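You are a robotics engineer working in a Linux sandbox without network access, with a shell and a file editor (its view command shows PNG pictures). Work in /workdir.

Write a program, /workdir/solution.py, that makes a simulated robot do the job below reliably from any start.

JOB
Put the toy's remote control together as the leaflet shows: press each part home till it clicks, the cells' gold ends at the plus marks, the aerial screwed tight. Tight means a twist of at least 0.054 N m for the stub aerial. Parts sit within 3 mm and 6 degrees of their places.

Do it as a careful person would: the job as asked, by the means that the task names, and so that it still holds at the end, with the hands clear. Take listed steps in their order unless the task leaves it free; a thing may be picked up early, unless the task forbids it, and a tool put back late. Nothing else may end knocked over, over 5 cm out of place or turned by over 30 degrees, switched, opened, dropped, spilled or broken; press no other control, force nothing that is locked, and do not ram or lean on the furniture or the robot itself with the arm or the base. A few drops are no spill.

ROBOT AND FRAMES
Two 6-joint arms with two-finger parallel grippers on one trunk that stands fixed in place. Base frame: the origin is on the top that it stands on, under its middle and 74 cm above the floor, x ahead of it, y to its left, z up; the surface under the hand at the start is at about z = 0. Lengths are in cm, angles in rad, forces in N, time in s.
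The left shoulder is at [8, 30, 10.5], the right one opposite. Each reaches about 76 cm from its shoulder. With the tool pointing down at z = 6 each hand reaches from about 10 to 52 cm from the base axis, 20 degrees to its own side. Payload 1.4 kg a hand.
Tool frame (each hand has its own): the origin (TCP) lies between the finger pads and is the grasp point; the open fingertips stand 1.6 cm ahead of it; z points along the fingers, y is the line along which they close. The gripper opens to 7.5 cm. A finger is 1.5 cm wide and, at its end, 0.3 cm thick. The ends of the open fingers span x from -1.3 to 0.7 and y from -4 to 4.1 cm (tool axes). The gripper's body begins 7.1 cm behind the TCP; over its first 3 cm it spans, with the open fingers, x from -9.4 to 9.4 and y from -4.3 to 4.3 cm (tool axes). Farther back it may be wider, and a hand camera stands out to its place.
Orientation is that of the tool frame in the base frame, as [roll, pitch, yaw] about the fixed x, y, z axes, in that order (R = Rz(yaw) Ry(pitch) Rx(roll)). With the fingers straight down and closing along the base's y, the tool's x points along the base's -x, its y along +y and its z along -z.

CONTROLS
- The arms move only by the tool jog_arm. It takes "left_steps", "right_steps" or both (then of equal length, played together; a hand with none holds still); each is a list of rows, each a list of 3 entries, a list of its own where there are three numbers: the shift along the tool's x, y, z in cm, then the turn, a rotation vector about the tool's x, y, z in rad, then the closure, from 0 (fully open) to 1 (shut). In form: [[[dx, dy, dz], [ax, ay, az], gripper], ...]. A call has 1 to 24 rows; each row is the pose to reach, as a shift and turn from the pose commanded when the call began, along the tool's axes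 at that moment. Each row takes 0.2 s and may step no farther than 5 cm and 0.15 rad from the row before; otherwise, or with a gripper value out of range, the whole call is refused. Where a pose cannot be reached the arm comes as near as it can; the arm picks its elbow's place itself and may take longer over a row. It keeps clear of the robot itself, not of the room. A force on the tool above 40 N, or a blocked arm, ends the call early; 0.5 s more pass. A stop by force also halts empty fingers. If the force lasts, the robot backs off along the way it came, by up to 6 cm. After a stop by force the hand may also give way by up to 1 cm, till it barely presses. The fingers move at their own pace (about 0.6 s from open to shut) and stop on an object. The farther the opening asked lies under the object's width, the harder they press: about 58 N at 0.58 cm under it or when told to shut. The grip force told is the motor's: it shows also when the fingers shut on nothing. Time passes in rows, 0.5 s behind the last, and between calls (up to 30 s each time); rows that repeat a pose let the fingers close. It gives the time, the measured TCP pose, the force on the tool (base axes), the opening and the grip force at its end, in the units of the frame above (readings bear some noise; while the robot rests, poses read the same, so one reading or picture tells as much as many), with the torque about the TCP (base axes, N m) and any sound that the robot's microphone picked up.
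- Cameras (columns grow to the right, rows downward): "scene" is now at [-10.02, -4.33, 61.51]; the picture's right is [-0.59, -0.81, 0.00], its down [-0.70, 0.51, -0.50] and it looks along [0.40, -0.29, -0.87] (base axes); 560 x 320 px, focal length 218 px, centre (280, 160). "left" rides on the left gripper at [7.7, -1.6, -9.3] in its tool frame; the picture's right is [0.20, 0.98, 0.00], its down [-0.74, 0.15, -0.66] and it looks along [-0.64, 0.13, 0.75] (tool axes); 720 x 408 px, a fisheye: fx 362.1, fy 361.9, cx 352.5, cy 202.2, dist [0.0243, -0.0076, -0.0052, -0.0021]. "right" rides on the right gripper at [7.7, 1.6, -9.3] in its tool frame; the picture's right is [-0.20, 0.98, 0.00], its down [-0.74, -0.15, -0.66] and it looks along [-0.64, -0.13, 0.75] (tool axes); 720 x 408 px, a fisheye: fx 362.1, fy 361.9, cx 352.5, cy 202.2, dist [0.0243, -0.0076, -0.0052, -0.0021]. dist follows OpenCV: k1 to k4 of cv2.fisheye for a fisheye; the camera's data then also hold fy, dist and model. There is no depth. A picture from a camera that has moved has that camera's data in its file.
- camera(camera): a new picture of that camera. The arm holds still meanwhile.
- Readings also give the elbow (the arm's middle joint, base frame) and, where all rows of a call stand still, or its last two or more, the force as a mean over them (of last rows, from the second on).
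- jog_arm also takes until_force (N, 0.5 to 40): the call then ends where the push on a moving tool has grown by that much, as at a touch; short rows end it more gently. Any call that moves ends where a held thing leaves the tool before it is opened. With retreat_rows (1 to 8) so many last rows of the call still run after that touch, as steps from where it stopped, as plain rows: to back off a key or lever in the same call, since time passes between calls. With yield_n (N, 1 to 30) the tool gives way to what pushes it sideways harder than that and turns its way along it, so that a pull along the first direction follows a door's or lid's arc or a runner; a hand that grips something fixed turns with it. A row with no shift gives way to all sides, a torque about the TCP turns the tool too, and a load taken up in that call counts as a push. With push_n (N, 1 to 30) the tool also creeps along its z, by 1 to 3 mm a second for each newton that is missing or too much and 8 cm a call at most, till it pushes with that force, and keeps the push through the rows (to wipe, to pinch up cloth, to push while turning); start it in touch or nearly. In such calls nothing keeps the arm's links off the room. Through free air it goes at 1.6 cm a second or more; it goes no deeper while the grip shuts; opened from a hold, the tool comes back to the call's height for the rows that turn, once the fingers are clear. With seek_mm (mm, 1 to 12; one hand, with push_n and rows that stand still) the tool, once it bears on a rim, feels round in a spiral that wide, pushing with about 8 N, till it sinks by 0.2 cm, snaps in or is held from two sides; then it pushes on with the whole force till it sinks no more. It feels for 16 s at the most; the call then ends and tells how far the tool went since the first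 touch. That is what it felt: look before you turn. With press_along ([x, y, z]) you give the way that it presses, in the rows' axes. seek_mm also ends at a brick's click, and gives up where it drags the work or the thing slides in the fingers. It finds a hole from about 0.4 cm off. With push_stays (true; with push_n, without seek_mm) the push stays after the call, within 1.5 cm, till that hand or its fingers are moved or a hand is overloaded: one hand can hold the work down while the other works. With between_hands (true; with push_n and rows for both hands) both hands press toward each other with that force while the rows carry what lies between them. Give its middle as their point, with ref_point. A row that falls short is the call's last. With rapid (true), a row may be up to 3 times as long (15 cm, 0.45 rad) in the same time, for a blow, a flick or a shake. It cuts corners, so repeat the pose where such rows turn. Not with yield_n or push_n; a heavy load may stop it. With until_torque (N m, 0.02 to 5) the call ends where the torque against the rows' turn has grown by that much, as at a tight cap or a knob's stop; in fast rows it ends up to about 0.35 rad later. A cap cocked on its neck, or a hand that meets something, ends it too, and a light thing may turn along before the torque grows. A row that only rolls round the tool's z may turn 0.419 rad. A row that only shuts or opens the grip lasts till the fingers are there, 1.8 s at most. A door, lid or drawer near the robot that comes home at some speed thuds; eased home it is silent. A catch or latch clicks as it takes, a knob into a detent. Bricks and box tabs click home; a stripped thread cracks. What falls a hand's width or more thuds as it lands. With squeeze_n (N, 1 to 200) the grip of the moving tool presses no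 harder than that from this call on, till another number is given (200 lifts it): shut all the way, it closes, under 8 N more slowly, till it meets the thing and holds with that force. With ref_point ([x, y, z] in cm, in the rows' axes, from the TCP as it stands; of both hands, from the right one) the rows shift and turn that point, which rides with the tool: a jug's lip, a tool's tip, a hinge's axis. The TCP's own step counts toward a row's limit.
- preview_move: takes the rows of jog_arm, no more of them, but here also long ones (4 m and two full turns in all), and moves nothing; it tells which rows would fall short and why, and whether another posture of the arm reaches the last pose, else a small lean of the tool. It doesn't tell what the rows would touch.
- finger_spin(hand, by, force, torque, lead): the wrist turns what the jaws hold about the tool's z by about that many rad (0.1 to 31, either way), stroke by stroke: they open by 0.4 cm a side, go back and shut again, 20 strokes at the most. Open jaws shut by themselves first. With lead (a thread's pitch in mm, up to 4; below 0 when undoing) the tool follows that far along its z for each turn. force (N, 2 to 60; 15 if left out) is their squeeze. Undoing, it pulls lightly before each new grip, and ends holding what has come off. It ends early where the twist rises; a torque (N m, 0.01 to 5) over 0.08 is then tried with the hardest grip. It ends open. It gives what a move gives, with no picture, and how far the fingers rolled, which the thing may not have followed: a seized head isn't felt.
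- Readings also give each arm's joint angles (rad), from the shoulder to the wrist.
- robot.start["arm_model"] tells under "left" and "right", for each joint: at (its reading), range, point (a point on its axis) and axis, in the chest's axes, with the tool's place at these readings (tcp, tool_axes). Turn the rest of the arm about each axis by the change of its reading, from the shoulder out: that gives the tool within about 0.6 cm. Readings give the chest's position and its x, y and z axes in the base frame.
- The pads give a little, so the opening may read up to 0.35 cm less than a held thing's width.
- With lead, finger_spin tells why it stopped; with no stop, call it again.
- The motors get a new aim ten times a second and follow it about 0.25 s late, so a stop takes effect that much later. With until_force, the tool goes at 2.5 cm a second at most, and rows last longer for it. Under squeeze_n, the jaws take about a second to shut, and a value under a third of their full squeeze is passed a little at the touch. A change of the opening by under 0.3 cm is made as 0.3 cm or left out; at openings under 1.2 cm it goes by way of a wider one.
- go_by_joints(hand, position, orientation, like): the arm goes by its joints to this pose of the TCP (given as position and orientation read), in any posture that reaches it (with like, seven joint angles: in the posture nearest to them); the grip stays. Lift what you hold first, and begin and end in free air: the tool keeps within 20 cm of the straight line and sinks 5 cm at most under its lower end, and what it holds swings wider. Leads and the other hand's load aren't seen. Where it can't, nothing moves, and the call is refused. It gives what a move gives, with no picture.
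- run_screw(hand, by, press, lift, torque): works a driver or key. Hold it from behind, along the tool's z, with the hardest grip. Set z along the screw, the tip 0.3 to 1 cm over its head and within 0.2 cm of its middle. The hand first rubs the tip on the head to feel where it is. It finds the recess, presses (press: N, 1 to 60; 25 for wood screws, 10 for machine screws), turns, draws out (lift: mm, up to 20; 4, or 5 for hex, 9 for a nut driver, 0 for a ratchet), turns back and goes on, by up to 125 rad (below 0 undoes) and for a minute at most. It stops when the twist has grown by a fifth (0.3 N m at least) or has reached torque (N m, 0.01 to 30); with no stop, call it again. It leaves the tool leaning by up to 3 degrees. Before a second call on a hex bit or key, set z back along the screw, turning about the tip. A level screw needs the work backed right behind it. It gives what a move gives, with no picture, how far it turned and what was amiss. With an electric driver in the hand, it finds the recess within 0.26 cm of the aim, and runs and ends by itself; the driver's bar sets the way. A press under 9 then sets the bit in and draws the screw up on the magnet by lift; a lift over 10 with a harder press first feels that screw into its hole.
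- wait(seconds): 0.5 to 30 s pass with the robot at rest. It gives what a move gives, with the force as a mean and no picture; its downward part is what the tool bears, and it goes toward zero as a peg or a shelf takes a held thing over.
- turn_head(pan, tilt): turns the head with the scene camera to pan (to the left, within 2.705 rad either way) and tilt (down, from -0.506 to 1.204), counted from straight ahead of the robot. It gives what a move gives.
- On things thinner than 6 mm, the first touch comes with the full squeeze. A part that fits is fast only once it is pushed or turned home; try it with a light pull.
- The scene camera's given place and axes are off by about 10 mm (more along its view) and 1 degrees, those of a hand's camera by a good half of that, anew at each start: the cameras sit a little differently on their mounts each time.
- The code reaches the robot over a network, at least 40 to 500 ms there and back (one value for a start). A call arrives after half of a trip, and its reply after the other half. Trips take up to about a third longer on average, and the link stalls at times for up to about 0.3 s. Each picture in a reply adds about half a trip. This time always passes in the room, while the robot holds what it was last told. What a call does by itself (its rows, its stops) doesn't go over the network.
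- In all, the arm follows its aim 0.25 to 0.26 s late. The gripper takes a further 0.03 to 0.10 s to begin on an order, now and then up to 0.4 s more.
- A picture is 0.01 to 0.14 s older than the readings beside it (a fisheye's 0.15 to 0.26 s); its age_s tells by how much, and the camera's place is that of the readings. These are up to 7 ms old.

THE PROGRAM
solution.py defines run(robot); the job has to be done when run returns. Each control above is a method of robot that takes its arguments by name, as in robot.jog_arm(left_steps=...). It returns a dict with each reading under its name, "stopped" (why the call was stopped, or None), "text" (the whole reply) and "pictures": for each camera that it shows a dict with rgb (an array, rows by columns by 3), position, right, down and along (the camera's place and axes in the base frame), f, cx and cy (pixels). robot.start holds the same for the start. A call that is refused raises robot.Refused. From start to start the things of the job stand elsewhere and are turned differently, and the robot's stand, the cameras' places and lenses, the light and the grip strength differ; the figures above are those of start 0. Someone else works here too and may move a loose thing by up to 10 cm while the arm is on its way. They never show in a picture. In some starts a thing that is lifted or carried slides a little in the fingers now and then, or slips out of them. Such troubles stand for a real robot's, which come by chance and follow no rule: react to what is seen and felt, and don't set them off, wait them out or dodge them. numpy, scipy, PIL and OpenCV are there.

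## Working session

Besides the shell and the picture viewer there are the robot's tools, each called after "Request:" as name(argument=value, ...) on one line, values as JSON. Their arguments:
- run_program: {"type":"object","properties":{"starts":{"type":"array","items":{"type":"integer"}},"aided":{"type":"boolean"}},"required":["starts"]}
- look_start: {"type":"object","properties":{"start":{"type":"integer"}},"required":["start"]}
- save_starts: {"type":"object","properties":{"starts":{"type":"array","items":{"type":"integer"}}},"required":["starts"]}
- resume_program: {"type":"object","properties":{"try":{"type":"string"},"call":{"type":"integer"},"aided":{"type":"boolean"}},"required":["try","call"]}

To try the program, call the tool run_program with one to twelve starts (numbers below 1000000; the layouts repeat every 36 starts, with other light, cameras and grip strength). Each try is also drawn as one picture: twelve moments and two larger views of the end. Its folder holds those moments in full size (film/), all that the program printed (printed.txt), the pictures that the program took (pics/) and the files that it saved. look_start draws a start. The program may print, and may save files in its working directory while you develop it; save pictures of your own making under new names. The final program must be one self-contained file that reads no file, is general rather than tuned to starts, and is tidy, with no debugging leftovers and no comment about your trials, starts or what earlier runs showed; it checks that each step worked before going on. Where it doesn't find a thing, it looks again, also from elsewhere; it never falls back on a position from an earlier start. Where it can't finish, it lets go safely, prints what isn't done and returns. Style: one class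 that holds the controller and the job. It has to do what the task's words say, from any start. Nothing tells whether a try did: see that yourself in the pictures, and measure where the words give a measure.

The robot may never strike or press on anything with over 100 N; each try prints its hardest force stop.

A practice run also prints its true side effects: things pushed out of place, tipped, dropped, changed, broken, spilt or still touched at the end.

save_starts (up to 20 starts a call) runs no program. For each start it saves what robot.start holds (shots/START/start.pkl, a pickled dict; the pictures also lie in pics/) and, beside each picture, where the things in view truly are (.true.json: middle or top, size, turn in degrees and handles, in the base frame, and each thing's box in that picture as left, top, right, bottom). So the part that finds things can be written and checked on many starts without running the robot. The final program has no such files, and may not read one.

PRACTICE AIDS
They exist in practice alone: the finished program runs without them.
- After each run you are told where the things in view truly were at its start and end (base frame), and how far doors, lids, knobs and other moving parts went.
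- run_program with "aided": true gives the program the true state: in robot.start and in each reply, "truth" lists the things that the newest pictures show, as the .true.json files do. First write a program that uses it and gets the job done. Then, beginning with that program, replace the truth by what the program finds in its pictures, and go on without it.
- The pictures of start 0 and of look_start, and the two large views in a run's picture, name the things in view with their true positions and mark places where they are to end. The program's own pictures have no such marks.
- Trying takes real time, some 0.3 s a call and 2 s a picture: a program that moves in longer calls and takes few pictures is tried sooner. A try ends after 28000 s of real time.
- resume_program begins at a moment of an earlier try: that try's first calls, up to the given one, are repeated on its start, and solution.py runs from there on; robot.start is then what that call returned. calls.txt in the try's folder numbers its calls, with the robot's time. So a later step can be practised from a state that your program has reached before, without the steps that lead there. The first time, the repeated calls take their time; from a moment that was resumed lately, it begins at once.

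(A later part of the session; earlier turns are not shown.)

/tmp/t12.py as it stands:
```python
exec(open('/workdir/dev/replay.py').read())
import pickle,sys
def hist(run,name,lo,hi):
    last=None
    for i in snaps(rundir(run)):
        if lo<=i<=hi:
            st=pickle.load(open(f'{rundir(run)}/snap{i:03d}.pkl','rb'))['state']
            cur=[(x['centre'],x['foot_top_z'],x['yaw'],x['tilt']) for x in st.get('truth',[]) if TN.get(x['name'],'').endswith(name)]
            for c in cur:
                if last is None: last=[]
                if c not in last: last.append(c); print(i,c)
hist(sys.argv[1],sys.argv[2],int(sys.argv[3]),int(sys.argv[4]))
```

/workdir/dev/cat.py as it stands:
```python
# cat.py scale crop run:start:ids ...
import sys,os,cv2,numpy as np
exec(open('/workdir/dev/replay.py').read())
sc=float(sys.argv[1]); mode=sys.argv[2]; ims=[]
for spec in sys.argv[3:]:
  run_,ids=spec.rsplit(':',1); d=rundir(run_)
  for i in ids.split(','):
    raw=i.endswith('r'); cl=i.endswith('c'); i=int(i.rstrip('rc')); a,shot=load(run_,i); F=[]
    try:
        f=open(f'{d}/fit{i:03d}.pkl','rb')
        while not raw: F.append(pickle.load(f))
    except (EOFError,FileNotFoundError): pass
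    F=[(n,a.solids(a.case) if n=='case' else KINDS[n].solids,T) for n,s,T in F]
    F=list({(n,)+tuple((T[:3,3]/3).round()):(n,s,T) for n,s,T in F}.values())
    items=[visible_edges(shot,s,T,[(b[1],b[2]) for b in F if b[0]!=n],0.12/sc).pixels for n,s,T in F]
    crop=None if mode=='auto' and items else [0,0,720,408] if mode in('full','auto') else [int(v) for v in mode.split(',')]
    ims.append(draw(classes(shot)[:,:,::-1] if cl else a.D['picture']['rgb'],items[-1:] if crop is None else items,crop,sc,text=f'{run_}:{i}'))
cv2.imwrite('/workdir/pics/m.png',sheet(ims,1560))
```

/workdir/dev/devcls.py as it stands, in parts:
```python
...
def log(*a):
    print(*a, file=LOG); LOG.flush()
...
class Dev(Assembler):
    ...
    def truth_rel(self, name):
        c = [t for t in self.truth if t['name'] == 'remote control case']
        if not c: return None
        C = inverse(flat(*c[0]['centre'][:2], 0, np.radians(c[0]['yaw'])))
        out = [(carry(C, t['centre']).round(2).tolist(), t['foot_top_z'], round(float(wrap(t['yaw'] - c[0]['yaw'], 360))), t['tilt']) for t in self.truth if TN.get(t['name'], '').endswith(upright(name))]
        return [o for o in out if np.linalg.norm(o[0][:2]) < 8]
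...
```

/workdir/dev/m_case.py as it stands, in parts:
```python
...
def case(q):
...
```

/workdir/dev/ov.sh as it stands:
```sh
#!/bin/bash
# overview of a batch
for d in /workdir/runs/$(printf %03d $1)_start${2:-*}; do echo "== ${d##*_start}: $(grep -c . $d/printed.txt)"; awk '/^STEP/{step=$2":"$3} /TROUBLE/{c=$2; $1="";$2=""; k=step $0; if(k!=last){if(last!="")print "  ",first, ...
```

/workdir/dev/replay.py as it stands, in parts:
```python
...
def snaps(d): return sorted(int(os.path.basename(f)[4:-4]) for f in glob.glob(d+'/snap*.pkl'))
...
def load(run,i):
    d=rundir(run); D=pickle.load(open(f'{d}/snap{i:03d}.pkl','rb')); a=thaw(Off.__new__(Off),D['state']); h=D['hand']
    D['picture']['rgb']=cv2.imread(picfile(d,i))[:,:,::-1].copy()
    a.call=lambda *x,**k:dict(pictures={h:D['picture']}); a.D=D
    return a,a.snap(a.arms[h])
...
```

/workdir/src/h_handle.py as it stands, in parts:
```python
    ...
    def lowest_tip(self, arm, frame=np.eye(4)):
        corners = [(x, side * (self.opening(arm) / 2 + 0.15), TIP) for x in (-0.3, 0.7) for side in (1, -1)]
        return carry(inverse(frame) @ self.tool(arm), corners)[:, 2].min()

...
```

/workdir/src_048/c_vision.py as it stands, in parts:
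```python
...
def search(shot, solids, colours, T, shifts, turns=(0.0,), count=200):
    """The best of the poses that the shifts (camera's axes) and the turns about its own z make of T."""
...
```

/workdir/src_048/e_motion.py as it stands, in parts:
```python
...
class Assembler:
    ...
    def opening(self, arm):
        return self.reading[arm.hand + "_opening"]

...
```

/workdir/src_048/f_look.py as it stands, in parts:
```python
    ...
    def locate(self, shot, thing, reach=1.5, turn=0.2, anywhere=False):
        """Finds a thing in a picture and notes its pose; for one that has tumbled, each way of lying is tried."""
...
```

Request:
run_program(starts=[156,157,158,159,160,161,162,163,164,165,166,167], aided=true)

```text
start 156: the program ran to its end; ended at 1519 s after 974 calls; force stops 0; side effects: none; picture: runs/049_start156/film.png
truly, at the start (base frame, cm): remote control case middle [23.0, -2.8, 1.7], turned -150.0 degrees; horn button middle [38.4, -11.6, 0.9], turned 100.0 degrees; battery cell middle [8.7, 12.2, 0.7], turned 145.0 degrees; battery cell middle [27.4, 25.7, 1.0], turned 61.0 degrees; circuit board middle [30.3, 15.9, 2.0], turned -102.0 degrees; lever switch middle [11.9, -19.2, 1.0], turned 55.0 degrees; lever switch middle [29.4, -18.6, 1.0], turned 54.0 degrees; radio module middle [31.9, -12.9, 0.5], turned 41.0 degrees; face cover middle [24.4, -46.4, 0.7], turned 172.0 degrees; lever knob middle [38.5, -40.1, 0.6], turned 156.0 degrees; lever knob middle [16.0, -15.0, 0.6], turned 99.0 degrees; stub aerial middle [22.8, 10.5, 4.2], turned -102.0 degrees; battery cover middle [28.6, -32.3, 0.6], turned 57.0 degrees; parts rest middle [27.0, 15.6, 0.8], turned -102.0 degrees; remote control leaflet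 middle [54.8, -9.2, 13.3], turned -88.0 degrees; core pin holder middle [26.0, 66.5, 1.0], turned -90.0 degrees
truly, at the end (base frame, cm): remote control case middle [23.2, -2.5, 1.7], turned -154.0 degrees; horn button middle [23.7, -3.6, 2.2], turned 0.0 degrees; battery cell middle [19.9, -2.1, 1.4], turned -153.0 degrees; battery cell middle [24.9, 0.4, 1.4], turned -153.0 degrees; lever switch middle [20.0, -5.4, 2.7], turned -155.0 degrees; lever switch middle [27.4, -1.8, 2.7], turned -155.0 degrees; face cover middle [23.7, -3.6, 1.9], turned -154.0 degrees; lever knob middle [27.4, -1.8, 3.9], turned 14.0 degrees; lever knob middle [20.0, -5.4, 3.9], turned -70.0 degrees; stub aerial middle [17.6, -6.6, 6.3], turned -92.0 degrees; battery cover middle [22.4, -0.8, 1.8], turned 26.0 degrees; parts rest middle [26.9, 15.6, 0.8], turned -102.0 degrees; remote control leaflet middle [54.8, -9.2, 13.3], turned -88.0 degrees; core pin holder middle [26.0, 66.5, 1.0], turned -90.0 degrees

start 157: the program ran to its end; ended at 1876 s after 1193 calls; force stops 0; side effects: none; picture: runs/049_start157/film.png
truly, at the start (base frame, cm): remote control case middle [32.2, 17.7, 1.7], turned -52.0 degrees; horn button middle [22.0, 7.4, 0.9], turned 101.0 degrees; battery cell middle [16.1, 47.7, 0.7], turned -162.0 degrees; battery cell middle [29.9, 40.5, 1.3], turned -31.0 degrees; circuit board middle [36.3, 42.4, 2.0], turned -98.0 degrees; lever switch middle [18.4, -26.9, 1.0], turned 94.0 degrees; lever switch middle [12.2, 3.6, 1.0], turned -68.0 degrees; radio module middle [32.1, -20.7, 0.5], turned 26.0 degrees; face cover middle [27.4, -1.1, 0.7], turned 3.0 degrees; lever knob middle [43.9, -2.8, 0.6], turned 143.0 degrees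; lever knob middle [38.8, 5.7, 0.6], turned 92.0 degrees; stub aerial middle [29.2, 36.5, 4.2], turned -98.0 degrees; battery cover middle [10.7, 14.5, 0.6], turned 156.0 degrees; parts rest middle [33.0, 41.8, 0.8], turned -98.0 degrees; remote control leaflet middle [59.7, 27.1, 13.3], turned -90.0 degrees
truly, at the end (base frame, cm): remote control case middle [16.0, -8.2, 1.7], turned -8.0 degrees; horn button middle [16.1, -7.0, 2.2], turned -90.0 degrees; lever switch middle [12.1, -6.5, 2.7], turned 84.0 degrees; face cover middle [16.2, -7.0, 1.9], turned -7.0 degrees; lever knob middle [20.2, -7.5, 3.9], turned 135.0 degrees; lever knob middle [12.1, -6.5, 3.9], turned -133.0 degrees; stub aerial middle [22.9, -7.9, 6.3], turned 8.0 degrees; battery cover middle [15.8, -10.1, 1.8], turned -8.0 degrees; parts rest middle [33.0, 41.9, 0.8], turned -98.0 degrees; remote control leaflet middle [59.7, 27.1, 13.3], turned -90.0 degrees

start 158: the program ran to its end; ended at 1412 s after 889 calls; force stops 0; side effects: none; picture: runs/049_start158/film.png
truly, at the start (base frame, cm): remote control case middle [21.6, 3.9, 1.7], turned -4.0 degrees; horn button middle [21.4, -23.1, 0.9], turned 5.0 degrees; battery cell middle [11.7, 21.7, 0.7], turned -105.0 degrees; battery cell middle [35.8, 19.4, 1.3], turned 95.0 degrees; circuit board middle [42.9, 12.8, 2.0], turned -90.0 degrees; lever switch middle [22.9, -8.6, 1.0], turned -29.0 degrees; lever switch middle [39.2, -17.7, 1.0], turned -84.0 degrees; radio module middle [44.0, -7.5, 0.5], turned 54.0 degrees; face cover middle [26.0, -36.4, 0.7], turned -25.0 degrees; stub aerial middle [36.6, 6.0, 4.2], turned -90.0 degrees; battery cover middle [32.8, -11.5, 0.6], turned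 88.0 degrees; parts rest middle [39.7, 11.8, 0.8], turned -90.0 degrees; remote control leaflet middle [59.7, 2.3, 13.3], turned -90.0 degrees
truly, at the end (base frame, cm): remote control case middle [22.3, 5.1, 1.7], turned -14.0 degrees; horn button middle [22.6, 6.2, 2.2], turned 13.0 degrees; battery cell middle [19.1, 3.9, 1.4], turned -14.0 degrees; lever switch middle [26.6, 5.2, 2.7], turned -14.0 degrees; lever switch middle [18.6, 7.2, 2.7], turned 75.0 degrees; face cover middle [22.6, 6.3, 1.9], turned -14.0 degrees; lever knob middle [26.6, 5.2, 3.9], turned -160.0 degrees; lever knob middle [18.6, 7.2, 3.9], turned 131.0 degrees; stub aerial middle [29.2, 4.6, 6.3], turned -5.0 degrees; battery cover middle [21.8, 3.2, 1.8], turned 166.0 degrees; parts rest middle [39.6, 11.8, 0.8], turned -90.0 degrees; remote control leaflet middle [59.7, 2.3, 13.3], turned -90.0 degrees

start 159: the program ran to its end; ended at 1562 s after 1022 calls; force stops 0; side effects: none; picture: runs/049_start159/film.png
truly, at the start (base frame, cm): remote control case middle [4.9, -13.8, 1.7], turned -26.0 degrees; horn button middle [23.6, -31.4, 0.9], turned 20.0 degrees; battery cell middle [37.4, -1.2, 0.7], turned 91.0 degrees; battery cell middle [23.1, 22.2, 1.3], turned -119.0 degrees; circuit board middle [25.9, 18.4, 2.0], turned -119.0 degrees; lever switch middle [37.4, -36.0, 1.0], turned -175.0 degrees; lever switch middle [22.3, -8.8, 1.0], turned 154.0 degrees; face cover middle [32.4, -21.4, 0.7], turned 103.0 degrees; lever knob middle [28.0, -39.6, 0.6], turned 116.0 degrees; lever knob middle [41.7, -39.2, 0.6], turned 37.0 degrees; stub aerial middle [17.2, 15.4, 4.2], turned -119.0 degrees; battery cover middle [42.6, -15.0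, 0.6], turned -98.0 degrees; parts rest middle [22.7, 19.1, 0.8], turned -119.0 degrees; remote control leaflet middle [56.5, -11.7, 13.3], turned -92.0 degrees; core pin holder middle [26.0, 66.5, 1.0], turned -90.0 degrees
truly, at the end (base frame, cm): remote control case middle [21.0, 3.1, 1.7], turned -12.0 degrees; horn button middle [21.3, 4.2, 2.2], turned 17.0 degrees; lever switch middle [17.2, 5.0, 2.7], turned -12.0 degrees; lever switch middle [25.3, 3.3, 2.7], turned -12.0 degrees; face cover middle [21.2, 4.2, 1.9], turned -12.0 degrees; lever knob middle [25.2, 3.3, 3.9], turned 161.0 degrees; lever knob middle [17.2, 5.0, 3.9], turned 32.0 degrees; stub aerial middle [27.9, 2.8, 6.3], turned -118.0 degrees; battery cover middle [20.6, 1.2, 1.8], turned -12.0 degrees; parts rest middle [22.7, 19.0, 0.8], turned -119.0 degrees; remote control leaflet middle [56.5, -11.7, 13.3], turned -92.0 degrees; core pin holder middle [26.0, 66.5, 1.0], turned -90.0 degrees

start 160: the program ran to its end; ended at 1738 s after 1089 calls; force stops 0; side effects: none; picture: runs/049_start160/film.png
truly, at the start (base frame, cm): remote control case middle [13.6, 3.8, 1.7], turned 174.0 degrees; horn button middle [22.2, -16.5, 0.9], turned -52.0 degrees; battery cell middle [47.8, 20.5, 0.7], turned 96.0 degrees; battery cell middle [42.2, 13.4, 0.7], turned -110.0 degrees; circuit board middle [32.7, 20.0, 2.0], turned -90.0 degrees; lever switch middle [34.1, -15.9, 1.0], turned 13.0 degrees; lever switch middle [41.2, -15.3, 1.0], turned 111.0 degrees; radio module middle [25.6, -2.3, 0.5], turned 144.0 degrees; face cover middle [28.5, -25.5, 0.7], turned 89.0 degrees; lever knob middle [45.1, 4.6, 0.6], turned -67.0 degrees; lever knob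 middle [34.8, -23.4, 0.6], turned -143.0 degrees; stub aerial middle [26.5, 13.2, 4.2], turned -90.0 degrees; battery cover middle [36.1, -8.5, 0.6], turned -16.0 degrees; parts rest middle [29.5, 19.0, 0.8], turned -90.0 degrees; remote control leaflet middle [59.0, -5.6, 13.3], turned -87.0 degrees; core pin holder middle [31.0, 71.5, 1.0], turned -90.0 degrees
truly, at the end (base frame, cm): remote control case middle [15.0, 1.1, 1.7], turned 47.0 degrees; horn button middle [14.2, 1.9, 2.2], turned 6.0 degrees; lever switch middle [11.4, -1.1, 2.7], turned 137.0 degrees; face cover middle [14.1, 2.0, 1.9], turned 48.0 degrees; lever knob middle [16.9, 5.0, 3.9], turned 69.0 degrees; lever knob middle [11.4, -1.1, 3.9], turned -71.0 degrees; stub aerial middle [18.7, 7.0, 6.3], turned -33.0 degrees; battery cover middle [16.4, -0.2, 1.8], turned 47.0 degrees; parts rest middle [29.5, 19.0, 0.8], turned -90.0 degrees; remote control leaflet middle [59.0, -5.6, 13.3], turned -87.0 degrees

start 161: the program ran to its end; ended at 2164 s after 1271 calls; force stops 0; side effects: none; picture: runs/049_start161/film.png
truly, at the start (base frame, cm): remote control case middle [24.6, 6.8, 1.7], turned 153.0 degrees; horn button middle [18.9, -6.3, 0.9], turned 147.0 degrees; battery cell middle [20.3, 21.2, 0.7], turned 61.0 degrees; battery cell middle [23.6, 29.2, 0.7], turned -92.0 degrees; circuit board middle [38.9, 23.8, 2.0], turned -124.0 degrees; lever switch middle [9.4, 0.9, 1.0], turned -127.0 degrees; lever switch middle [37.4, -7.8, 1.0], turned -53.0 degrees; radio module middle [-3.0, -18.6, 0.5], turned -91.0 degrees; face cover middle [22.9, -26.4, 0.7], turned -139.0 degrees; lever knob middle [41.9, 0.0, 0.6], turned 156.0 degrees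; lever knob middle [32.2, -6.0, 0.6], turned 45.0 degrees; stub aerial middle [30.0, 21.6, 4.2], turned -124.0 degrees; battery cover middle [6.7, -12.5, 0.6], turned 136.0 degrees; parts rest middle [35.7, 24.7, 0.8], turned -124.0 degrees; remote control leaflet middle [56.9, 6.2, 13.3], turned -89.0 degrees
truly, at the end (base frame, cm): remote control case middle [23.9, 4.6, 1.7], turned 139.0 degrees; horn button middle [23.1, 3.7, 2.2], turned -101.0 degrees; lever switch middle [20.0, 6.4, 2.7], turned -131.0 degrees; lever switch middle [26.2, 1.1, 2.7], turned -40.0 degrees; face cover middle [23.1, 3.7, 1.9], turned 139.0 degrees; lever knob middle [26.2, 1.1, 3.9], turned -36.0 degrees; lever knob middle [20.0, 6.4, 3.9], turned -147.0 degrees; stub aerial middle [17.9, 8.1, 6.3], turned 80.0 degrees; battery cover middle [25.1, 6.1, 1.8], turned -41.0 degrees; parts rest middle [35.7, 24.7, 0.8], turned -124.0 degrees; remote control leaflet middle [56.9, 6.2, 13.3], turned -89.0 degrees

start 162: the program ran to its end; ended at 2109 s after 1263 calls; force stops 0; side effects: none; picture: runs/049_start162/film.png
truly, at the start (base frame, cm): remote control case middle [33.5, -24.6, 1.7], turned 157.0 degrees; battery cell middle [43.2, 7.7, 0.7], turned -108.0 degrees; battery cell middle [46.7, -3.3, 0.7], turned 102.0 degrees; circuit board middle [21.5, 14.7, 2.0], turned -69.0 degrees; lever switch middle [13.8, -13.8, 1.0], turned -92.0 degrees; lever switch middle [30.2, -54.6, 1.0], turned -8.0 degrees; radio module middle [14.7, -49.3, 0.5], turned -92.0 degrees; face cover middle [29.2, -39.2, 0.7], turned -125.0 degrees; lever knob middle [30.1, -8.4, 0.6], turned 108.0 degrees; lever knob middle [29.7, -49.7, 0.6], turned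 33.0 degrees; stub aerial middle [18.1, 6.1, 4.2], turned -69.0 degrees; battery cover middle [39.4, -8.2, 0.6], turned -88.0 degrees; remote control leaflet middle [59.4, -10.2, 13.3], turned -90.0 degrees; parts rest middle [18.9, 12.6, 0.8], turned -69.0 degrees; core pin holder middle [31.0, 61.5, 1.0], turned -90.0 degrees
truly, at the end (base frame, cm): remote control case middle [25.1, -3.6, 1.7], turned -158.0 degrees; horn button middle [25.5, -4.7, 2.2], turned 116.0 degrees; lever switch middle [29.3, -3.2, 2.7], turned -157.0 degrees; face cover middle [25.5, -4.7, 1.9], turned -158.0 degrees; lever knob middle [21.7, -6.2, 3.9], turned -49.0 degrees; lever knob middle [29.3, -3.2, 3.9], turned 122.0 degrees; stub aerial middle [19.2, -7.3, 6.3], turned -74.0 degrees; battery cover middle [24.2, -1.9, 2.7], turned -158.0 degrees; parts rest middle [18.9, 12.6, 0.8], turned -69.0 degrees; remote control leaflet middle [59.4, -10.2, 13.3], turned -90.0 degrees
ENOUGH

start 163: the program ran to its end; ended at 1320 s after 884 calls; force stops 0; side effects: none; picture: runs/049_start163/film.png
truly, at the start (base frame, cm): remote control case middle [20.8, 2.4, 1.7], turned 171.0 degrees; horn button middle [15.6, -13.5, 0.9], turned -94.0 degrees; battery cell middle [21.8, 11.5, 0.7], turned -135.0 degrees; battery cell middle [28.4, 37.2, 0.7], turned -130.0 degrees; circuit board middle [41.9, 26.8, 2.0], turned -83.0 degrees; lever switch middle [14.9, -23.3, 1.0], turned -101.0 degrees; lever switch middle [23.8, -17.5, 1.0], turned -100.0 degrees; radio module middle [18.9, -18.0, 0.5], turned 83.0 degrees; face cover middle [33.8, -22.7, 0.7], turned -46.0 degrees; lever knob middle [26.6, -13.3, 0.6], turned 165.0 degrees; lever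 knob middle [50.2, -25.1, 0.6], turned 90.0 degrees; stub aerial middle [36.6, 19.3, 4.2], turned -83.0 degrees; battery cover middle [38.8, 0.4, 0.6], turned -144.0 degrees; parts rest middle [38.9, 25.4, 0.8], turned -83.0 degrees; remote control leaflet middle [60.3, 3.7, 13.3], turned -91.0 degrees
truly, at the end (base frame, cm): remote control case middle [22.4, 0.7, 1.7], turned -14.0 degrees; horn button middle [22.7, 1.8, 2.2], turned -65.0 degrees; battery cell middle [24.7, -1.8, 1.4], turned -12.0 degrees; battery cell middle [19.2, -0.5, 1.4], turned -13.0 degrees; lever switch middle [18.7, 2.8, 2.7], turned -14.0 degrees; lever switch middle [26.7, 0.8, 2.7], turned 77.0 degrees; face cover middle [22.7, 1.8, 1.9], turned -14.0 degrees; lever knob middle [26.7, 0.8, 3.9], turned -119.0 degrees; lever knob middle [18.7, 2.8, 3.9], turned 99.0 degrees; stub aerial middle [29.3, 0.2, 6.3], turned -113.0 degrees; battery cover middle [22.0, -1.2, 1.8], turned -14.0 degrees; parts rest middle [38.9, 25.4, 0.8], turned -83.0 degrees; remote control leaflet middle [60.3, 3.7, 13.3], turned -91.0 degrees

start 164: the program ran to its end; ended at 4065 s after 1901 calls; force stops 0; side effects: none; picture: runs/049_start164/film.png
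truly, at the start (base frame, cm): remote control case middle [32.0, -0.2, 1.7], turned 175.0 degrees; battery cell middle [43.1, 8.2, 0.7], turned -176.0 degrees; battery cell middle [22.1, 13.4, 1.3], turned 172.0 degrees; circuit board middle [31.4, 16.5, 2.0], turned -95.0 degrees; lever switch middle [7.9, -0.6, 1.0], turned 70.0 degrees; lever switch middle [29.6, -29.9, 1.0], turned -178.0 degrees; radio module middle [14.7, -22.0, 0.5], turned -159.0 degrees; face cover middle [27.0, -23.8, 0.7], turned -175.0 degrees; lever knob middle [44.2, -1.8, 0.6], turned 52.0 degrees; lever knob middle [26.3, -40.7, 0.6], turned -124.0 degrees; stub aerial middle [24.6, 10.3, 4.2], turned -95.0 degrees; battery cover middle [15.5, -10.5, 0.6], turned 154.0 degrees; parts rest middle [28.1, 15.8, 0.8], turned -95.0 degrees; remote control leaflet middle [60.0, -16.5, 13.3], turned -93.0 degrees; core pin holder middle [31.0, 66.5, 1.0], turned -90.0 degrees
truly, at the end (base frame, cm): remote control case middle [44.6, -33.8, 3.1], turned 28.0 degrees; battery cell middle [42.1, -35.1, 5.0], turned 31.0 degrees; battery cell middle [47.3, -32.8, 5.0], turned 28.0 degrees; face cover middle [44.5, -33.6, 1.9], turned 28.0 degrees; stub aerial middle [48.5, -26.6, 1.9], turned 28.0 degrees; battery cover middle [15.5, -10.5, 0.6], turned 154.0 degrees; parts rest middle [28.0, 15.7, 0.8], turned -95.0 degrees
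ENOUGH

start 165: the program ran to its end; ended at 1599 s after 1020 calls; force stops 0; side effects: rc rest is still touched; picture: runs/049_start165/film.png
truly, at the start (base frame, cm): remote control case middle [19.9, -3.0, 1.7], turned 104.0 degrees; horn button middle [24.1, -41.9, 0.9], turned 22.0 degrees; battery cell middle [23.8, 32.0, 0.7], turned 5.0 degrees; battery cell middle [16.3, 16.6, 0.7], turned -86.0 degrees; circuit board middle [32.7, 20.0, 2.0], turned -90.0 degrees; lever switch middle [18.0, -19.3, 1.0], turned -115.0 degrees; lever switch middle [29.6, -9.3, 1.0], turned -160.0 degrees; radio module middle [25.8, -16.1, 0.5], turned 62.0 degrees; face cover middle [40.4, -31.8, 0.7], turned -4.0 degrees; lever knob middle [24.3, -31.2, 0.6], turned 77.0 degrees; stub aerial middle [26.5, 13.2, 4.2], turned -90.0 degrees; battery cover middle [41.7, 2.2, 0.6], turned 75.0 degrees; parts rest middle [29.5, 19.0, 0.8], turned -90.0 degrees; remote control leaflet middle [60.8, -5.5, 13.3], turned -87.0 degrees; core pin holder middle [31.0, 71.5, 1.0], turned -90.0 degrees
truly, at the end (base frame, cm): remote control case middle [18.3, -2.9, 1.7], turned 90.0 degrees; battery cell middle [27.9, 12.0, 1.3], turned 48.0 degrees; battery cell middle [20.2, -0.1, 1.3], turned 91.0 degrees; face cover middle [17.1, -2.9, 1.9], turned 90.0 degrees; lever knob middle [17.2, 1.2, 3.9], turned 59.0 degrees; lever knob middle [17.1, -7.0, 3.9], turned -147.0 degrees; stub aerial middle [17.1, 3.9, 6.3], turned -110.0 degrees; battery cover middle [41.7, 2.2, 0.6], turned 75.0 degrees; parts rest middle [29.6, 19.0, 0.8], turned -90.0 degrees; remote control leaflet middle [60.8, -5.5, 13.3], turned -87.0 degrees
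ENOUGH

start 166: the program ran to its end; ended at 3025 s after 1255 calls; force stops 0; side effects: rc knob1 is still touched; picture: runs/049_start166/film.png
truly, at the start (base frame, cm): remote control case middle [27.4, -18.0, 1.7], turned 78.0 degrees; horn button middle [26.4, -30.9, 0.9], turned 34.0 degrees; battery cell middle [21.1, 8.5, 1.0], turned -14.0 degrees; battery cell middle [10.3, 8.8, 0.7], turned 58.0 degrees; circuit board middle [32.7, 10.0, 2.0], turned -90.0 degrees; lever switch middle [21.2, -4.2, 1.0], turned -65.0 degrees; lever switch middle [47.1, -33.1, 1.0], turned 72.0 degrees; radio module middle [35.1, -28.0, 0.5], turned 2.0 degrees; face cover middle [40.9, -46.8, 0.7], turned 164.0 degrees; lever knob middle [39.2, -32.7, 0.6], turned 53.0 degrees; stub aerial middle [26.5, 3.2, 4.2], turned -90.0 degrees; battery cover middle [7.9, -8.8, 0.6], turned 170.0 degrees; parts rest middle [29.5, 9.0, 0.8], turned -90.0 degrees; remote control leaflet middle [53.8, -2.4, 13.3], turned -109.0 degrees; core pin holder middle [31.0, 61.5, 1.0], turned -90.0 degrees
truly, at the end (base frame, cm): remote control case middle [28.3, -9.8, 1.7], turned 61.0 degrees; horn button middle [27.3, -9.2, 2.2], turned 117.0 degrees; battery cell middle [21.1, 8.4, 1.0], turned -14.0 degrees; battery cell middle [10.3, 8.8, 0.7], turned 58.0 degrees; lever switch middle [29.3, -5.6, 2.7], turned -120.0 degrees; lever switch middle [25.3, -12.8, 2.7], turned -120.0 degrees; face cover middle [27.3, -9.2, 1.9], turned 61.0 degrees; lever knob middle [29.3, -5.6, 3.9], turned 102.0 degrees; lever knob middle [25.5, -12.5, 4.7], turned 97.0 degrees; stub aerial middle [26.5, 3.2, 4.2], turned -90.0 degrees; battery cover middle [7.9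, -8.8, 0.6], turned 170.0 degrees; parts rest middle [29.5, 9.0, 0.8], turned -90.0 degrees; remote control leaflet middle [53.8, -2.4, 13.3], turned -109.0 degrees
ENOUGH

start 167: the program ran to its end; ended at 1776 s after 957 calls; force stops 0; side effects: none; picture: runs/049_start167/film.png
truly, at the start (base frame, cm): remote control case middle [16.7, -7.2, 1.7], turned -171.0 degrees; battery cell middle [33.5, 22.4, 0.7], turned -15.0 degrees; battery cell middle [11.4, 7.8, 0.7], turned -65.0 degrees; circuit board middle [34.1, 9.9, 2.0], turned -91.0 degrees; lever switch middle [10.2, -52.2, 1.0], turned -102.0 degrees; lever switch middle [24.4, -27.6, 1.0], turned -176.0 degrees; radio module middle [43.5, -40.2, 0.5], turned -30.0 degrees; face cover middle [34.1, -40.3, 0.7], turned -83.0 degrees; lever knob middle [42.7, -10.4, 0.6], turned 174.0 degrees; stub aerial middle [27.7, 3.3, 4.2], turned -91.0 degrees; battery cover middle [36.5, -22.2, 0.6], turned -56.0 degrees; remote control leaflet middle [61.7, -17.6, 13.3], turned -89.0 degrees; parts rest middle [30.9, 9.0, 0.8], turned -91.0 degrees; core pin holder middle [31.0, 61.5, 1.0], turned -90.0 degrees
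truly, at the end (base frame, cm): remote control case middle [19.5, -6.2, 1.7], turned 0.0 degrees; horn button middle [19.5, -5.0, 2.2], turned 178.0 degrees; lever switch middle [15.4, -5.0, 2.7], turned 90.0 degrees; face cover middle [19.5, -5.0, 1.9], turned 0.0 degrees; lever knob middle [15.4, -5.0, 3.9], turned 169.0 degrees; lever knob middle [23.6, -5.0, 3.9], turned 164.0 degrees; stub aerial middle [26.3, -5.0, 6.3], turned 26.0 degrees; battery cover middle [19.5, -8.1, 1.8], turned 0.0 degrees; parts rest middle [30.9, 9.0, 0.8], turned -91.0 degrees; remote control leaflet middle [61.7, -17.6, 13.3], turned -89.0 degrees
```

```bash
cd /workdir; dev/ov.sh 49 | cut -c1-150
```

```text
== 156: 0
   SLIP switch [26.86, -1.62, 3.9, -0.39, -0.35, -149.64] since grip 7.1
   LANDED [([20.0, -5.9, 2.7], [1.4, 4.1], -150.0, 0), ([27.0, -1.5, 3.2], [1.9, 4.6], -150.0, 0)]
   c225 7:switch  the switch has slipped out x1
== 157: 0
   c765 14:cell  no hand reaches the place for the cell x1
   c776 14:cell  the cell is not where it was x1
   c1002 16:battery  the battery cover does not sit home x2
   c1040 16:battery  the grip on the battery cover failed x4
== 158: 0
   c150 7:switch  the lying switch is not where it was x1
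== 159: 0
   c1003 16:battery  the battery cover does not sit home x1
== 160: 0
   c362 10:face  a pose is out of reach x1
   c979 15:cell  the cell has been moved x1
== 161: 0
   c119 6:switch  the right arm finds no way x1
   c127 6:switch  the lying switch has been moved x1
   c255 7:switch  the lying switch has been moved x1
   c588 12:knob  the knob does not sit home x2
   c1072 16:battery  the case is not where it was x1
   c1147 16:battery  the battery cover does not sit home x2
== 162: 1
   c154 6:switch  the lying switch has been moved x1
   c949 16:battery  the battery cover does not sit home x2
   c990 16:battery  the grip on the battery cover failed x1
   c1044 16:battery  the battery cover does not sit home x5
== 163: 0
   c726 14:cell  the cell has been moved x1
== 164: 1
   c877 15:cell  the case is not where it was x1
   c1065 15:cell  the case is lost x3
== 165: 1
   c161 7:switch  the lying switch has been moved x1
   SLIP module [25.53, -16.33, 4.19, 0.44, -0.41, 63.02] since grip 1.3
   LANDED [([25.6, -16.2, 0.5], [0.0, 0.9], 62.0, 0)]
   c281 9:module  the module has slipped out x1
   c343 10:face  the case is not where it was x2
   SLIP cell [28.98, 5.6, 5.62, 0.08, 0.01, 55.14] since grip 4.0
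   LANDED [([27.8, 12.0, 1.3], [0.3, 2.3], 48.0, 34), ([20.2, -0.1, 1.3], [0.5, 2.2], 91.0, 19)]
   c883 15:cell  the cell has slipped out x1
   c902 15:cell  the fingers met something beside the cell x3
   c966 15:cell  the cell is not where it was x1
   c983 15:cell  the fingers met something beside the cell x3
== 166: 1
   c257 7:switch  the right arm finds no way x1
   SLIP switch [24.54, -12.14, 5.67, 0.11, 0.21, -20.6] since grip 5.1
   LANDED [([29.2, -5.7, 2.7], [1.4, 4.1], -121.0, 0), ([20.5, -10.2, 0.7], [-0.7, 2.2], -169.0, 115)]
   c310 7:switch  the switch has slipped out x1
   SLIP propped switch [17.39, 18.22, 3.53, 0.2, -1.96, 149.18] since grip 2.0
   LANDED [([17.6, 18.1, 1.0], [0.0, 2.0], 149.0, 90)]
   c348 7:switch  the propped switch has slipped out x1
   c627 12:knob  the knob is lost x4
   SLIP knob [24.69, -21.45, 7.78, 4.52, -17.28, 94.97] since grip 13.4
   LANDED [([23.7, -22.9, 0.6], [0.0, 1.2], 141.0, 180)]
   c972 12:knob  the knob has slipped out x1
   c1068 12:knob  the knob does not go onto its pins x3
== 167: 0
   c77 4:settle_case  the case has been moved x1
   c933 16:battery  the battery cover does not sit home x1
```

```bash
cd /workdir; awk '/STEP 16/,0' runs/049_start162/log.txt | grep -E "TAP|TROUBLE|truth|touch|press|grip|tips|!!|loc.*battery|plan" | cut -c1-125 | sed -n 4,75p
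```

```text
 loc 895 r battery cover q0.87 s0.79 n294 [39.29, -8.22, 0.05, 0.43, -0.74, -88.03] e0.1 0.2s
   touch c897 -10.17 13.65 -0.13 -179.24 -1.04 67.4 F 0.1 1.6 5.2 o 3.96
 loc 895 r battery cover q0.88 s0.79 n289 [39.29, -8.21, 0.04, 0.47, -0.68, -88.03] e0.1 0.0s
   grip c902 2.27 49.9 [-0.7, -0.2, 0.0]
   touch c917 -0.05 -1.95 1.89 -0.32 0.36 -0.17 F 0.8 0.0 3.7 o 2.27
   TAP c918 -0.15 -1.91 1.91 -0.51 1.82 -0.09 F 0.8 0.0 3.7 o 2.27
      truth [([-0.13, -1.93, 2.6], [1.7, 3.4], 0, 2)]
   touch c920 0.1 -1.87 1.81 0.57 -0.43 0.23 F -0.3 0.3 4.7 o 2.27
   TAP c921 0.09 -1.93 1.71 0.61 0.56 0.53 F -0.3 0.3 4.7 o 2.27
      truth [([0.19, -1.96, 2.5], [1.8, 3.1], 0, 1)]
   touch c924 0.01 -1.92 1.68 0.22 0.21 0.28 F 0.0 0.8 3.9 o 2.27
   TAP c925 0.03 -1.94 1.69 0.97 0.8 0.47 F 0.0 0.8 3.9 o 2.27
      truth [([0.19, -1.96, 2.5], [1.8, 3.1], 0, 1)]
   tips c935 [0.03, -0.22, -0.98] [0.1, -0.1, 0.2]
   tips c937 [-0.09, -0.18, -0.78] [0.1, 0.2, 0.2]
   tips c939 [-0.06, -0.07, -0.76] [0.1, 0.2, 0.2]
   touch c940 -0.25 -1.96 3.03 179.98 0.01 -0.06 F 0.4 0.5 4.9 o 0.0
   press c941 -0.3 -1.9 2.95 -179.97 0.12 -0.23 F 1.1 0.1 11.8 o 0.0
   press c942 -0.31 -1.89 2.91 -179.98 0.3 -0.18 F -0.4 0.2 14.5 o 0.0
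   press c943 -0.29 -1.91 2.88 -179.85 0.13 -0.06 F -0.1 -0.5 20.1 o 0.0
   press c944 -0.31 -1.87 2.84 -179.74 0.13 -0.18 F -0.6 0.5 24.9 o 0.0
   press c945 -0.24 -1.82 2.69 -179.5 -0.26 -0.23 F -0.6 -0.7 26.7 o 0.0
   press c946 -0.09 -1.75 2.31 -179.3 -0.76 -0.17 F 0.5 1.0 31.5 o 0.0
   press c947 -0.2 -1.93 3.02 179.87 -0.11 -0.12 F 0.8 -0.4 3.4 o 0.0
   TROUBLE c949 the battery cover does not sit home
   tips c960 [0.16, -0.22, -0.88] [-0.1, 0.5, 0.5]
   tips c962 [-0.05, -0.05, -0.93] [-0.6, -0.0, 0.2]
   touch c963 -0.23 -1.92 3.03 179.3 0.21 -0.24 F 0.5 1.2 2.7 o 0.0
   press c964 -0.28 -1.87 2.91 179.52 0.33 -0.25 F 0.8 -0.5 11.0 o 0.0
   press c965 -0.25 -1.92 2.88 179.52 0.28 -0.19 F 0.4 0.2 13.4 o 0.0
   press c966 -0.29 -1.84 2.86 179.52 0.33 -0.25 F 1.8 0.7 20.0 o 0.0
   press c967 -0.26 -1.87 2.81 179.64 0.23 -0.13 F 0.0 0.7 24.0 o 0.0
   press c968 -0.08 -1.83 2.65 179.82 -0.06 -0.19 F -0.5 -0.2 28.5 o 0.0
   press c969 -0.06 -1.71 2.29 -179.87 -0.56 -0.3 F 0.2 0.3 31.7 o 0.0
   press c970 -0.13 -1.89 3.0 179.42 0.04 -0.13 F -0.3 -0.5 2.7 o 0.0
   TROUBLE c972 the battery cover does not sit home
 loc 978 r battery cover q0.94 s0.91 n183 [23.49, -0.94, 1.42, -11.1, 0.96, -154.68] e0.4 1.3s
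   plan c978 ('battery cover', 'left', (9.897165471929647), (0.0), ([ 30., -12.]))
 loc 982 l battery cover q0.89 s0.82 n260 [23.76, -1.21, 1.88, 2.47, 1.91, -155.47] e0.2 0.4s
 loc 985 l battery cover q0.83 s0.77 n396 [23.95, -1.27, 2.22, 7.4, 1.1, -154.67] e0.1 0.3s
   grip c990 0.0 34.1 [0.2, -0.4, 0.8]
   TROUBLE c990 the grip on the battery cover failed
 loc 996 r battery cover q0.77 s0.80 n288 [22.09, 2.12, 0.14, -1.18, 0.36, -157.81] e0.4 1.3s
   plan c996 ('battery cover', 'left', (0.45901584204592877), (1.568329785693514e-10), None)
 loc 1000 l battery cover q0.95 s0.86 n405 [22.08, 1.94, 0.06, -1.53, -0.11, -158.9] e0.5 0.2s
 loc 1004 l battery cover q0.86 s0.83 n397 [22.03, 1.91, 0.07, -0.66, -0.24, -158.87] e0.5 0.2s
   touch c1007 3.34 -6.16 -0.13 179.63 -0.26 -1.53 F 0.7 1.2 3.7 o 3.98
 loc 1004 l battery cover q0.87 s0.84 n399 [22.04, 1.92, 0.06, -0.77, -0.19, -158.89] e0.5 0.0s
   grip c1012 2.24 49.8 [0.3, -1.0, 0.7]
   touch c1023 0.06 -1.94 1.99 -0.51 -0.3 0.09 F 1.0 -0.7 3.7 o 2.24
   TAP c1024 -0.06 -1.96 1.94 -0.18 0.88 -0.08 F 1.0 -0.7 3.7 o 2.24
      truth [([0.07, -1.97, 2.7], [2.0, 3.3], 0, 180)]
   tips c1034 [0.06, -0.06, -0.86] [0.4, 0.2, 0.0]
   touch c1035 0.28 -1.81 2.31 -179.55 -8.8 0.03 F 0.8 -0.4 3.9 o 0.0
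   press c1036 0.24 -1.87 2.14 -179.62 -8.59 -0.21 F -0.1 -0.4 11.9 o 0.0
   press c1037 0.24 -1.9 2.07 -179.44 -8.58 -0.09 F 0.0 0.9 13.7 o 0.0
   press c1038 0.19 -1.91 1.98 -179.62 -8.53 -0.1 F -0.7 0.3 18.3 o 0.0
   press c1039 0.18 -1.95 1.91 -179.79 -8.53 -0.11 F 0.0 -0.5 22.3 o 0.0
   press c1040 0.22 -2.12 1.7 179.7 -8.66 -0.06 F -0.9 0.0 26.4 o 0.0
   press c1041 0.28 -2.24 1.32 178.9 -8.68 -0.02 F -0.7 0.3 29.4 o 0.0
   press c1042 0.42 -1.87 2.3 -179.83 -9.22 -0.2 F -0.4 2.6 1.5 o 0.0
   TROUBLE c1044 the battery cover does not sit home
   tips c1055 [0.12, -0.03, -0.86] [0.2, -0.2, -0.3]
   tips c1057 [0.13, -0.12, -1.04] [0.3, 0.2, -0.1]
   tips c1059 [0.16, -0.09, -0.9] [0.1, 0.1, 0.2]
   tips c1061 [0.04, -0.05, -0.97] [-0.3, 0.1, 0.3]
   touch c1062 -0.08 -1.76 2.26 179.74 -0.14 -30.33 F 0.1 -0.7 3.4 o 0.0
   press c1063 -0.14 -1.76 2.14 179.74 0.03 -30.34 F 0.2 -1.9 11.9 o 0.0
   press c1064 -0.12 -1.8 2.07 179.74 0.03 -30.34 F 0.2 -0.7 15.3 o 0.0
   press c1065 -0.13 -1.8 2.01 179.51 -0.14 -30.34 F -0.8 0.2 17.8 o 0.0
   press c1066 -0.08 -1.84 1.94 179.52 -0.26 -30.34 F -0.7 0.9 23.1 o 0.0
   press c1067 -0.08 -2.02 1.74 179.23 -0.44 -30.34 F -0.4 -0.2 25.7 o 0.0
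```

```bash
cd /workdir; export OMP_NUM_THREADS=1; awk '/STEP 15/,0' runs/049_start164/log.txt | grep -vE "miss|held" | cut -c1-125 | head -42; python /tmp/t12.py 49:164 case 800 900
```

```text
STEP 15 cell CHECKPOINT 838
 loc 841 l cell q0.84 s0.76 n117 [43.69, 8.03, 0.11, 0.11, -1.1, -176.08] e0.6 0.2s
   plan c841 ('cell', 'right', (1.3513924758129072), (0.0), None)
 loc 845 r cell q0.80 s0.67 n131 [43.83, 8.09, 0.37, -0.02, -0.53, -176.04] e0.7 0.2s
 loc 850 r cell q0.78 s0.53 n142 [43.8, 7.98, 0.62, -0.07, -0.33, -176.79] e0.7 0.1s
   touch c853 1.05 -17.95 0.29 -179.79 23.01 50.46 F -0.1 -0.3 3.1 o 2.96
   floor c853 0.06495034510066167
 loc 850 r cell q0.72 s0.54 n134 [43.75, 7.98, 0.67, 0.02, -0.54, -176.88] e0.7 0.1s
   grip c859 1.26 52.0 [-0.9, -0.1, -0.2]
   hold c859 [-0.03, -0.07, 0.23] [-0.1, 0.0, -0.0]
 loc 862 r case q0.68 s0.69 n1111 [31.29, -5.13, 0.04, 0.37, -0.21, 132.8] e0.3 0.6s
 loc 865 r case q0.65 s0.61 n1132 [31.21, -5.01, -0.04, 0.37, -0.36, 132.95] e0.2 0.7s
 loc 867 r case q0.60 s0.63 n1093 [31.27, -5.03, -0.02, 0.04, -0.22, 132.87] e0.2 0.7s
 loc 869 r case q0.57 s0.64 n1069 [31.27, -4.99, -0.03, 0.07, -0.34, 132.71] e0.2 0.7s
   touch c872 -3.05 -2.0 1.6 -0.43 0.49 -0.09 F -0.2 0.8 4.2 o 1.26
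 loc 873 r case q0.56 s0.63 n962 [31.27, -4.84, -0.08, -0.09, -0.12, 133.08] e0.2 2.0s
   TAP c873 -3.2 -1.86 1.64 -0.24 0.16 -0.5 F -0.2 0.8 4.2 o 1.26
      truth [([-2.76, -1.94, 1.8], [1.0, 2.7], 0, 10), ([2.82, -1.81, 1.4], [0.5, 2.2], -1, 14)]
 loc 877 r case None 1.5s
   TROUBLE c877 the case is not where it was
      at sight:1642 < bring:2187 < fit_part:2249
 loc 880 r case None 1.7s
 loc 882 r case None 3.1s
 loc 885 l case None 0.6s
   !! c886 None ['heard: thud']
 loc 888 r case None 0.4s
 loc 890 r case None 0.6s
 loc 892 r rest q0.98 s0.83 n282 [28.26, 15.68, -0.02, 0.1, -0.14, 85.2] e0.3 0.2s
 loc 892 r battery cover q0.96 s0.87 n145 [15.78, -10.56, -0.05, -0.99, 0.03, -26.66] e0.3 0.2s
 loc 895 l battery cover q0.96 s0.87 n186 [15.78, -10.99, -0.26, 0.42, -0.69, -25.36] e0.6 0.2s
 loc 897 l rest q0.97 s0.82 n334 [28.19, 16.27, -0.11, 0.64, -0.6, 85.69] e0.6 0.1s
 loc 899 r rest q0.98 s0.82 n211 [28.05, 15.61, -0.31, 0.41, 0.12, 85.14] e0.1 0.2s
 loc 916 r battery cover q0.97 s0.86 n198 [15.7, -10.24, -0.01, -0.18, -0.15, -27.51] e0.3 0.2s
 loc 920 l rest q0.91 s0.84 n224 [27.39, 15.84, 0.61, -0.25, 0.42, 85.44] e0.6 0.1s
 loc 920 l battery cover q0.95 s0.83 n147 [15.79, -12.37, -0.16, -0.28, -0.78, -24.75] e1.9 0.2s
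 loc 931 r battery cover q0.97 s0.90 n294 [15.57, -10.64, -0.05, -1.18, 0.15, -26.41] e0.2 0.2s
 loc 934 l rest q0.98 s0.83 n318 [27.73, 15.56, 0.08, -0.75, 0.89, 84.92] e0.3 0.2s
 loc 936 r battery cover q0.97 s0.88 n227 [15.45, -10.74, -0.11, -1.08, 0.63, -26.31] e0.2 0.1s
 loc 938 l rest q0.97 s0.81 n222 [28.12, 15.76, -0.13, 0.32, 0.3, 85.14] e0.1 0.2s
 loc 940 r battery cover q0.61 s0.37 n97 [15.7, -10.58, -0.25, -0.46, 0.36, -27.04] e0.2 0.2s
 loc 942 r battery cover q0.97 s0.87 n219 [15.46, -10.68, -0.02, -0.93, 0.15, -26.39] e0.2 0.1s
 loc 944 l rest q0.96 s0.81 n175 [27.91, 15.48, 0.02, 0.17, 0.87, 84.93] e0.2 0.1s
805 ([31.3, -4.7, 1.7], [0.0, 3.4], 132.0, 0)
822 ([31.2, -4.8, 1.7], [0.0, 3.4], 133.0, 0)
873 ([31.2, -4.7, 1.7], [0.0, 3.4], 133.0, 0)
877 ([31.3, -4.7, 5.8], [4.0, 7.6], 134.0, 1)
880 ([28.3, -8.8, 8.0], [4.1, 11.9], -132.0, 17)
882 ([31.0, -13.6, 14.3], [10.5, 18.1], -80.0, 16)
885 ([40.0, -31.7, 16.9], [12.6, 21.2], -178.0, 20)
888 ([44.6, -33.8, 3.1], [0.0, 6.2], 28.0, 90)
```

```bash
cd /workdir; export OMP_NUM_THREADS=1; python dev/cat.py 1.0 full 49:164:869r,873r,877r,880r; grep -n "" runs/049_start164/calls.txt | sed -n 870,880p | cut -c1-250; awk '/STEP 14/,/STEP 15/' runs/049_start164/log.txt | grep -E "TAP|touch|truth|press|!!" | cut -c1-125 | tail -12
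```

```text
870:870 1361.7 s jog_arm
871:871 1363.5 s jog_arm
872:872 1365.4 s jog_arm
873:873 1365.6 s camera
874:874 1369.2 s jog_arm
875:875 1370.7 s jog_arm
876:876 1371.7 s jog_arm
877:877 1371.9 s camera
878:878 1375.2 s jog_arm
879:879 1379.0 s jog_arm
880:880 1379.1 s camera
   touch c798 16.99 -8.23 0.69 -179.39 -0.76 23.15 F 0.3 -0.3 2.8 o 3.03
   touch c817 2.57 -1.88 1.59 -0.16 0.94 0.12 F 0.1 -0.8 3.9 o 1.26
   TAP c818 2.49 -1.93 1.63 -0.19 1.11 -0.02 F 0.1 -0.8 3.9 o 1.26
      truth [([2.79, -1.84, 1.9], [0.9, 2.9], 0, 20)]
   touch c834 2.78 -1.91 2.34 180.0 -0.05 0.15 F -0.4 0.6 4.0 o 0.78
   !! c835 None ['heard: snap']
   press c835 2.75 -1.82 1.66 -179.94 0.19 0.05 F 0.2 0.6 7.7 o 0.78
   press c836 2.81 -1.91 1.83 179.99 -0.16 0.09 F -0.9 -1.1 2.4 o 0.78
```

View /workdir/pics/m.png

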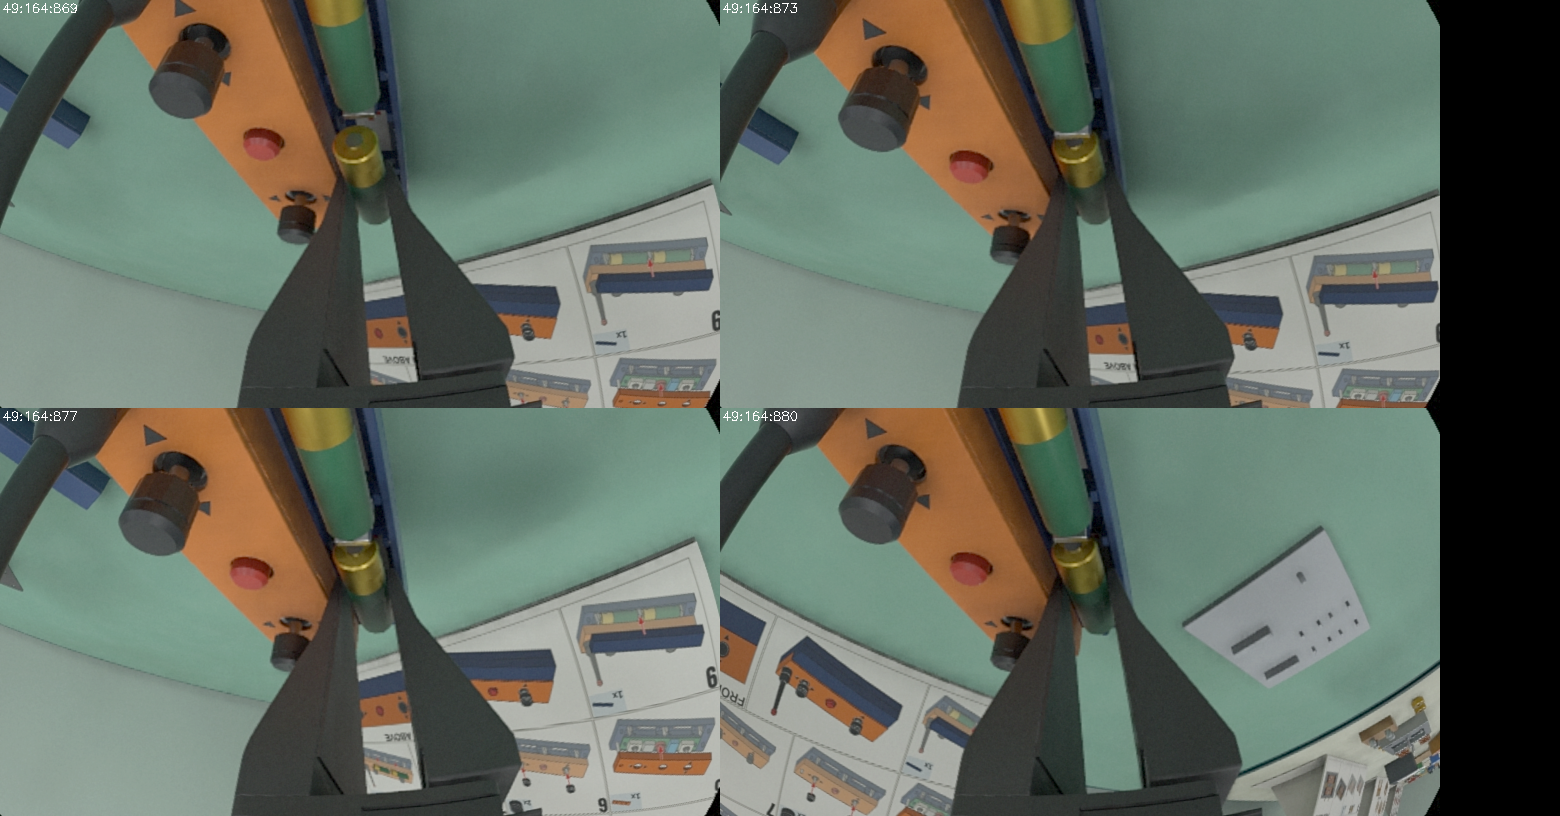

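```bash
cd /workdir; export OMP_NUM_THREADS=1; cat > /tmp/t14.py <<'E'
exec(open('/workdir/dev/replay.py').read())
import glob,re
for d in sorted(glob.glob('/workdir/runs/04[789]_start*')):
    run=f"{int(d.split('/')[-1][:3])}:{d.split('start')[-1]}"
    L=open(d+'/log.txt').read()
    m=re.search(r'STEP 14.*?(STEP 16|$)',L,re.S)
    if not m: continue
    out=[]
    ids=snaps(d)
    for c in re.findall(r'TAP c(\d+)',m.group(0)):
        c=int(c); a,shot=load(run,c); arm=shot.arm
        tr=a.truth_rel('cell'); 
        a.locate(shot,a.case)
        low=a.lowest_tip(arm,a.case.pose)
        nx=[i for i in ids if i>c][0]; b,s2=load(run,nx)
        z=max([t[0][2] for t in tr or []] or [0])
        out.append(f"[{low:.2f} z{z} o{b.opening(s2.arm):.2f} f{b.reading[arm.hand+'_gripper_force']}]")
    print(run,*out)
E
python /tmp/t14.py
```

```text
Traceback (most recent call last):
  File "/tmp/t14.py", line 12, in <module>
    tr=a.truth_rel('cell');
       ^^^^^^^^^^^
AttributeError: 'Off' object has no attribute 'truth_rel'
```

```bash
cd /workdir; export OMP_NUM_THREADS=1; sed -i 's/tr=a.truth_rel(.cell.);/tr=Dev.truth_rel(a,"cell");/' /tmp/t14.py; python /tmp/t14.py | cut -c1-170
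```

```text
Traceback (most recent call last):
  File "/tmp/t14.py", line 12, in <module>
    tr=Dev.truth_rel(a,"cell");
       ^^^
NameError: name 'Dev' is not defined
```

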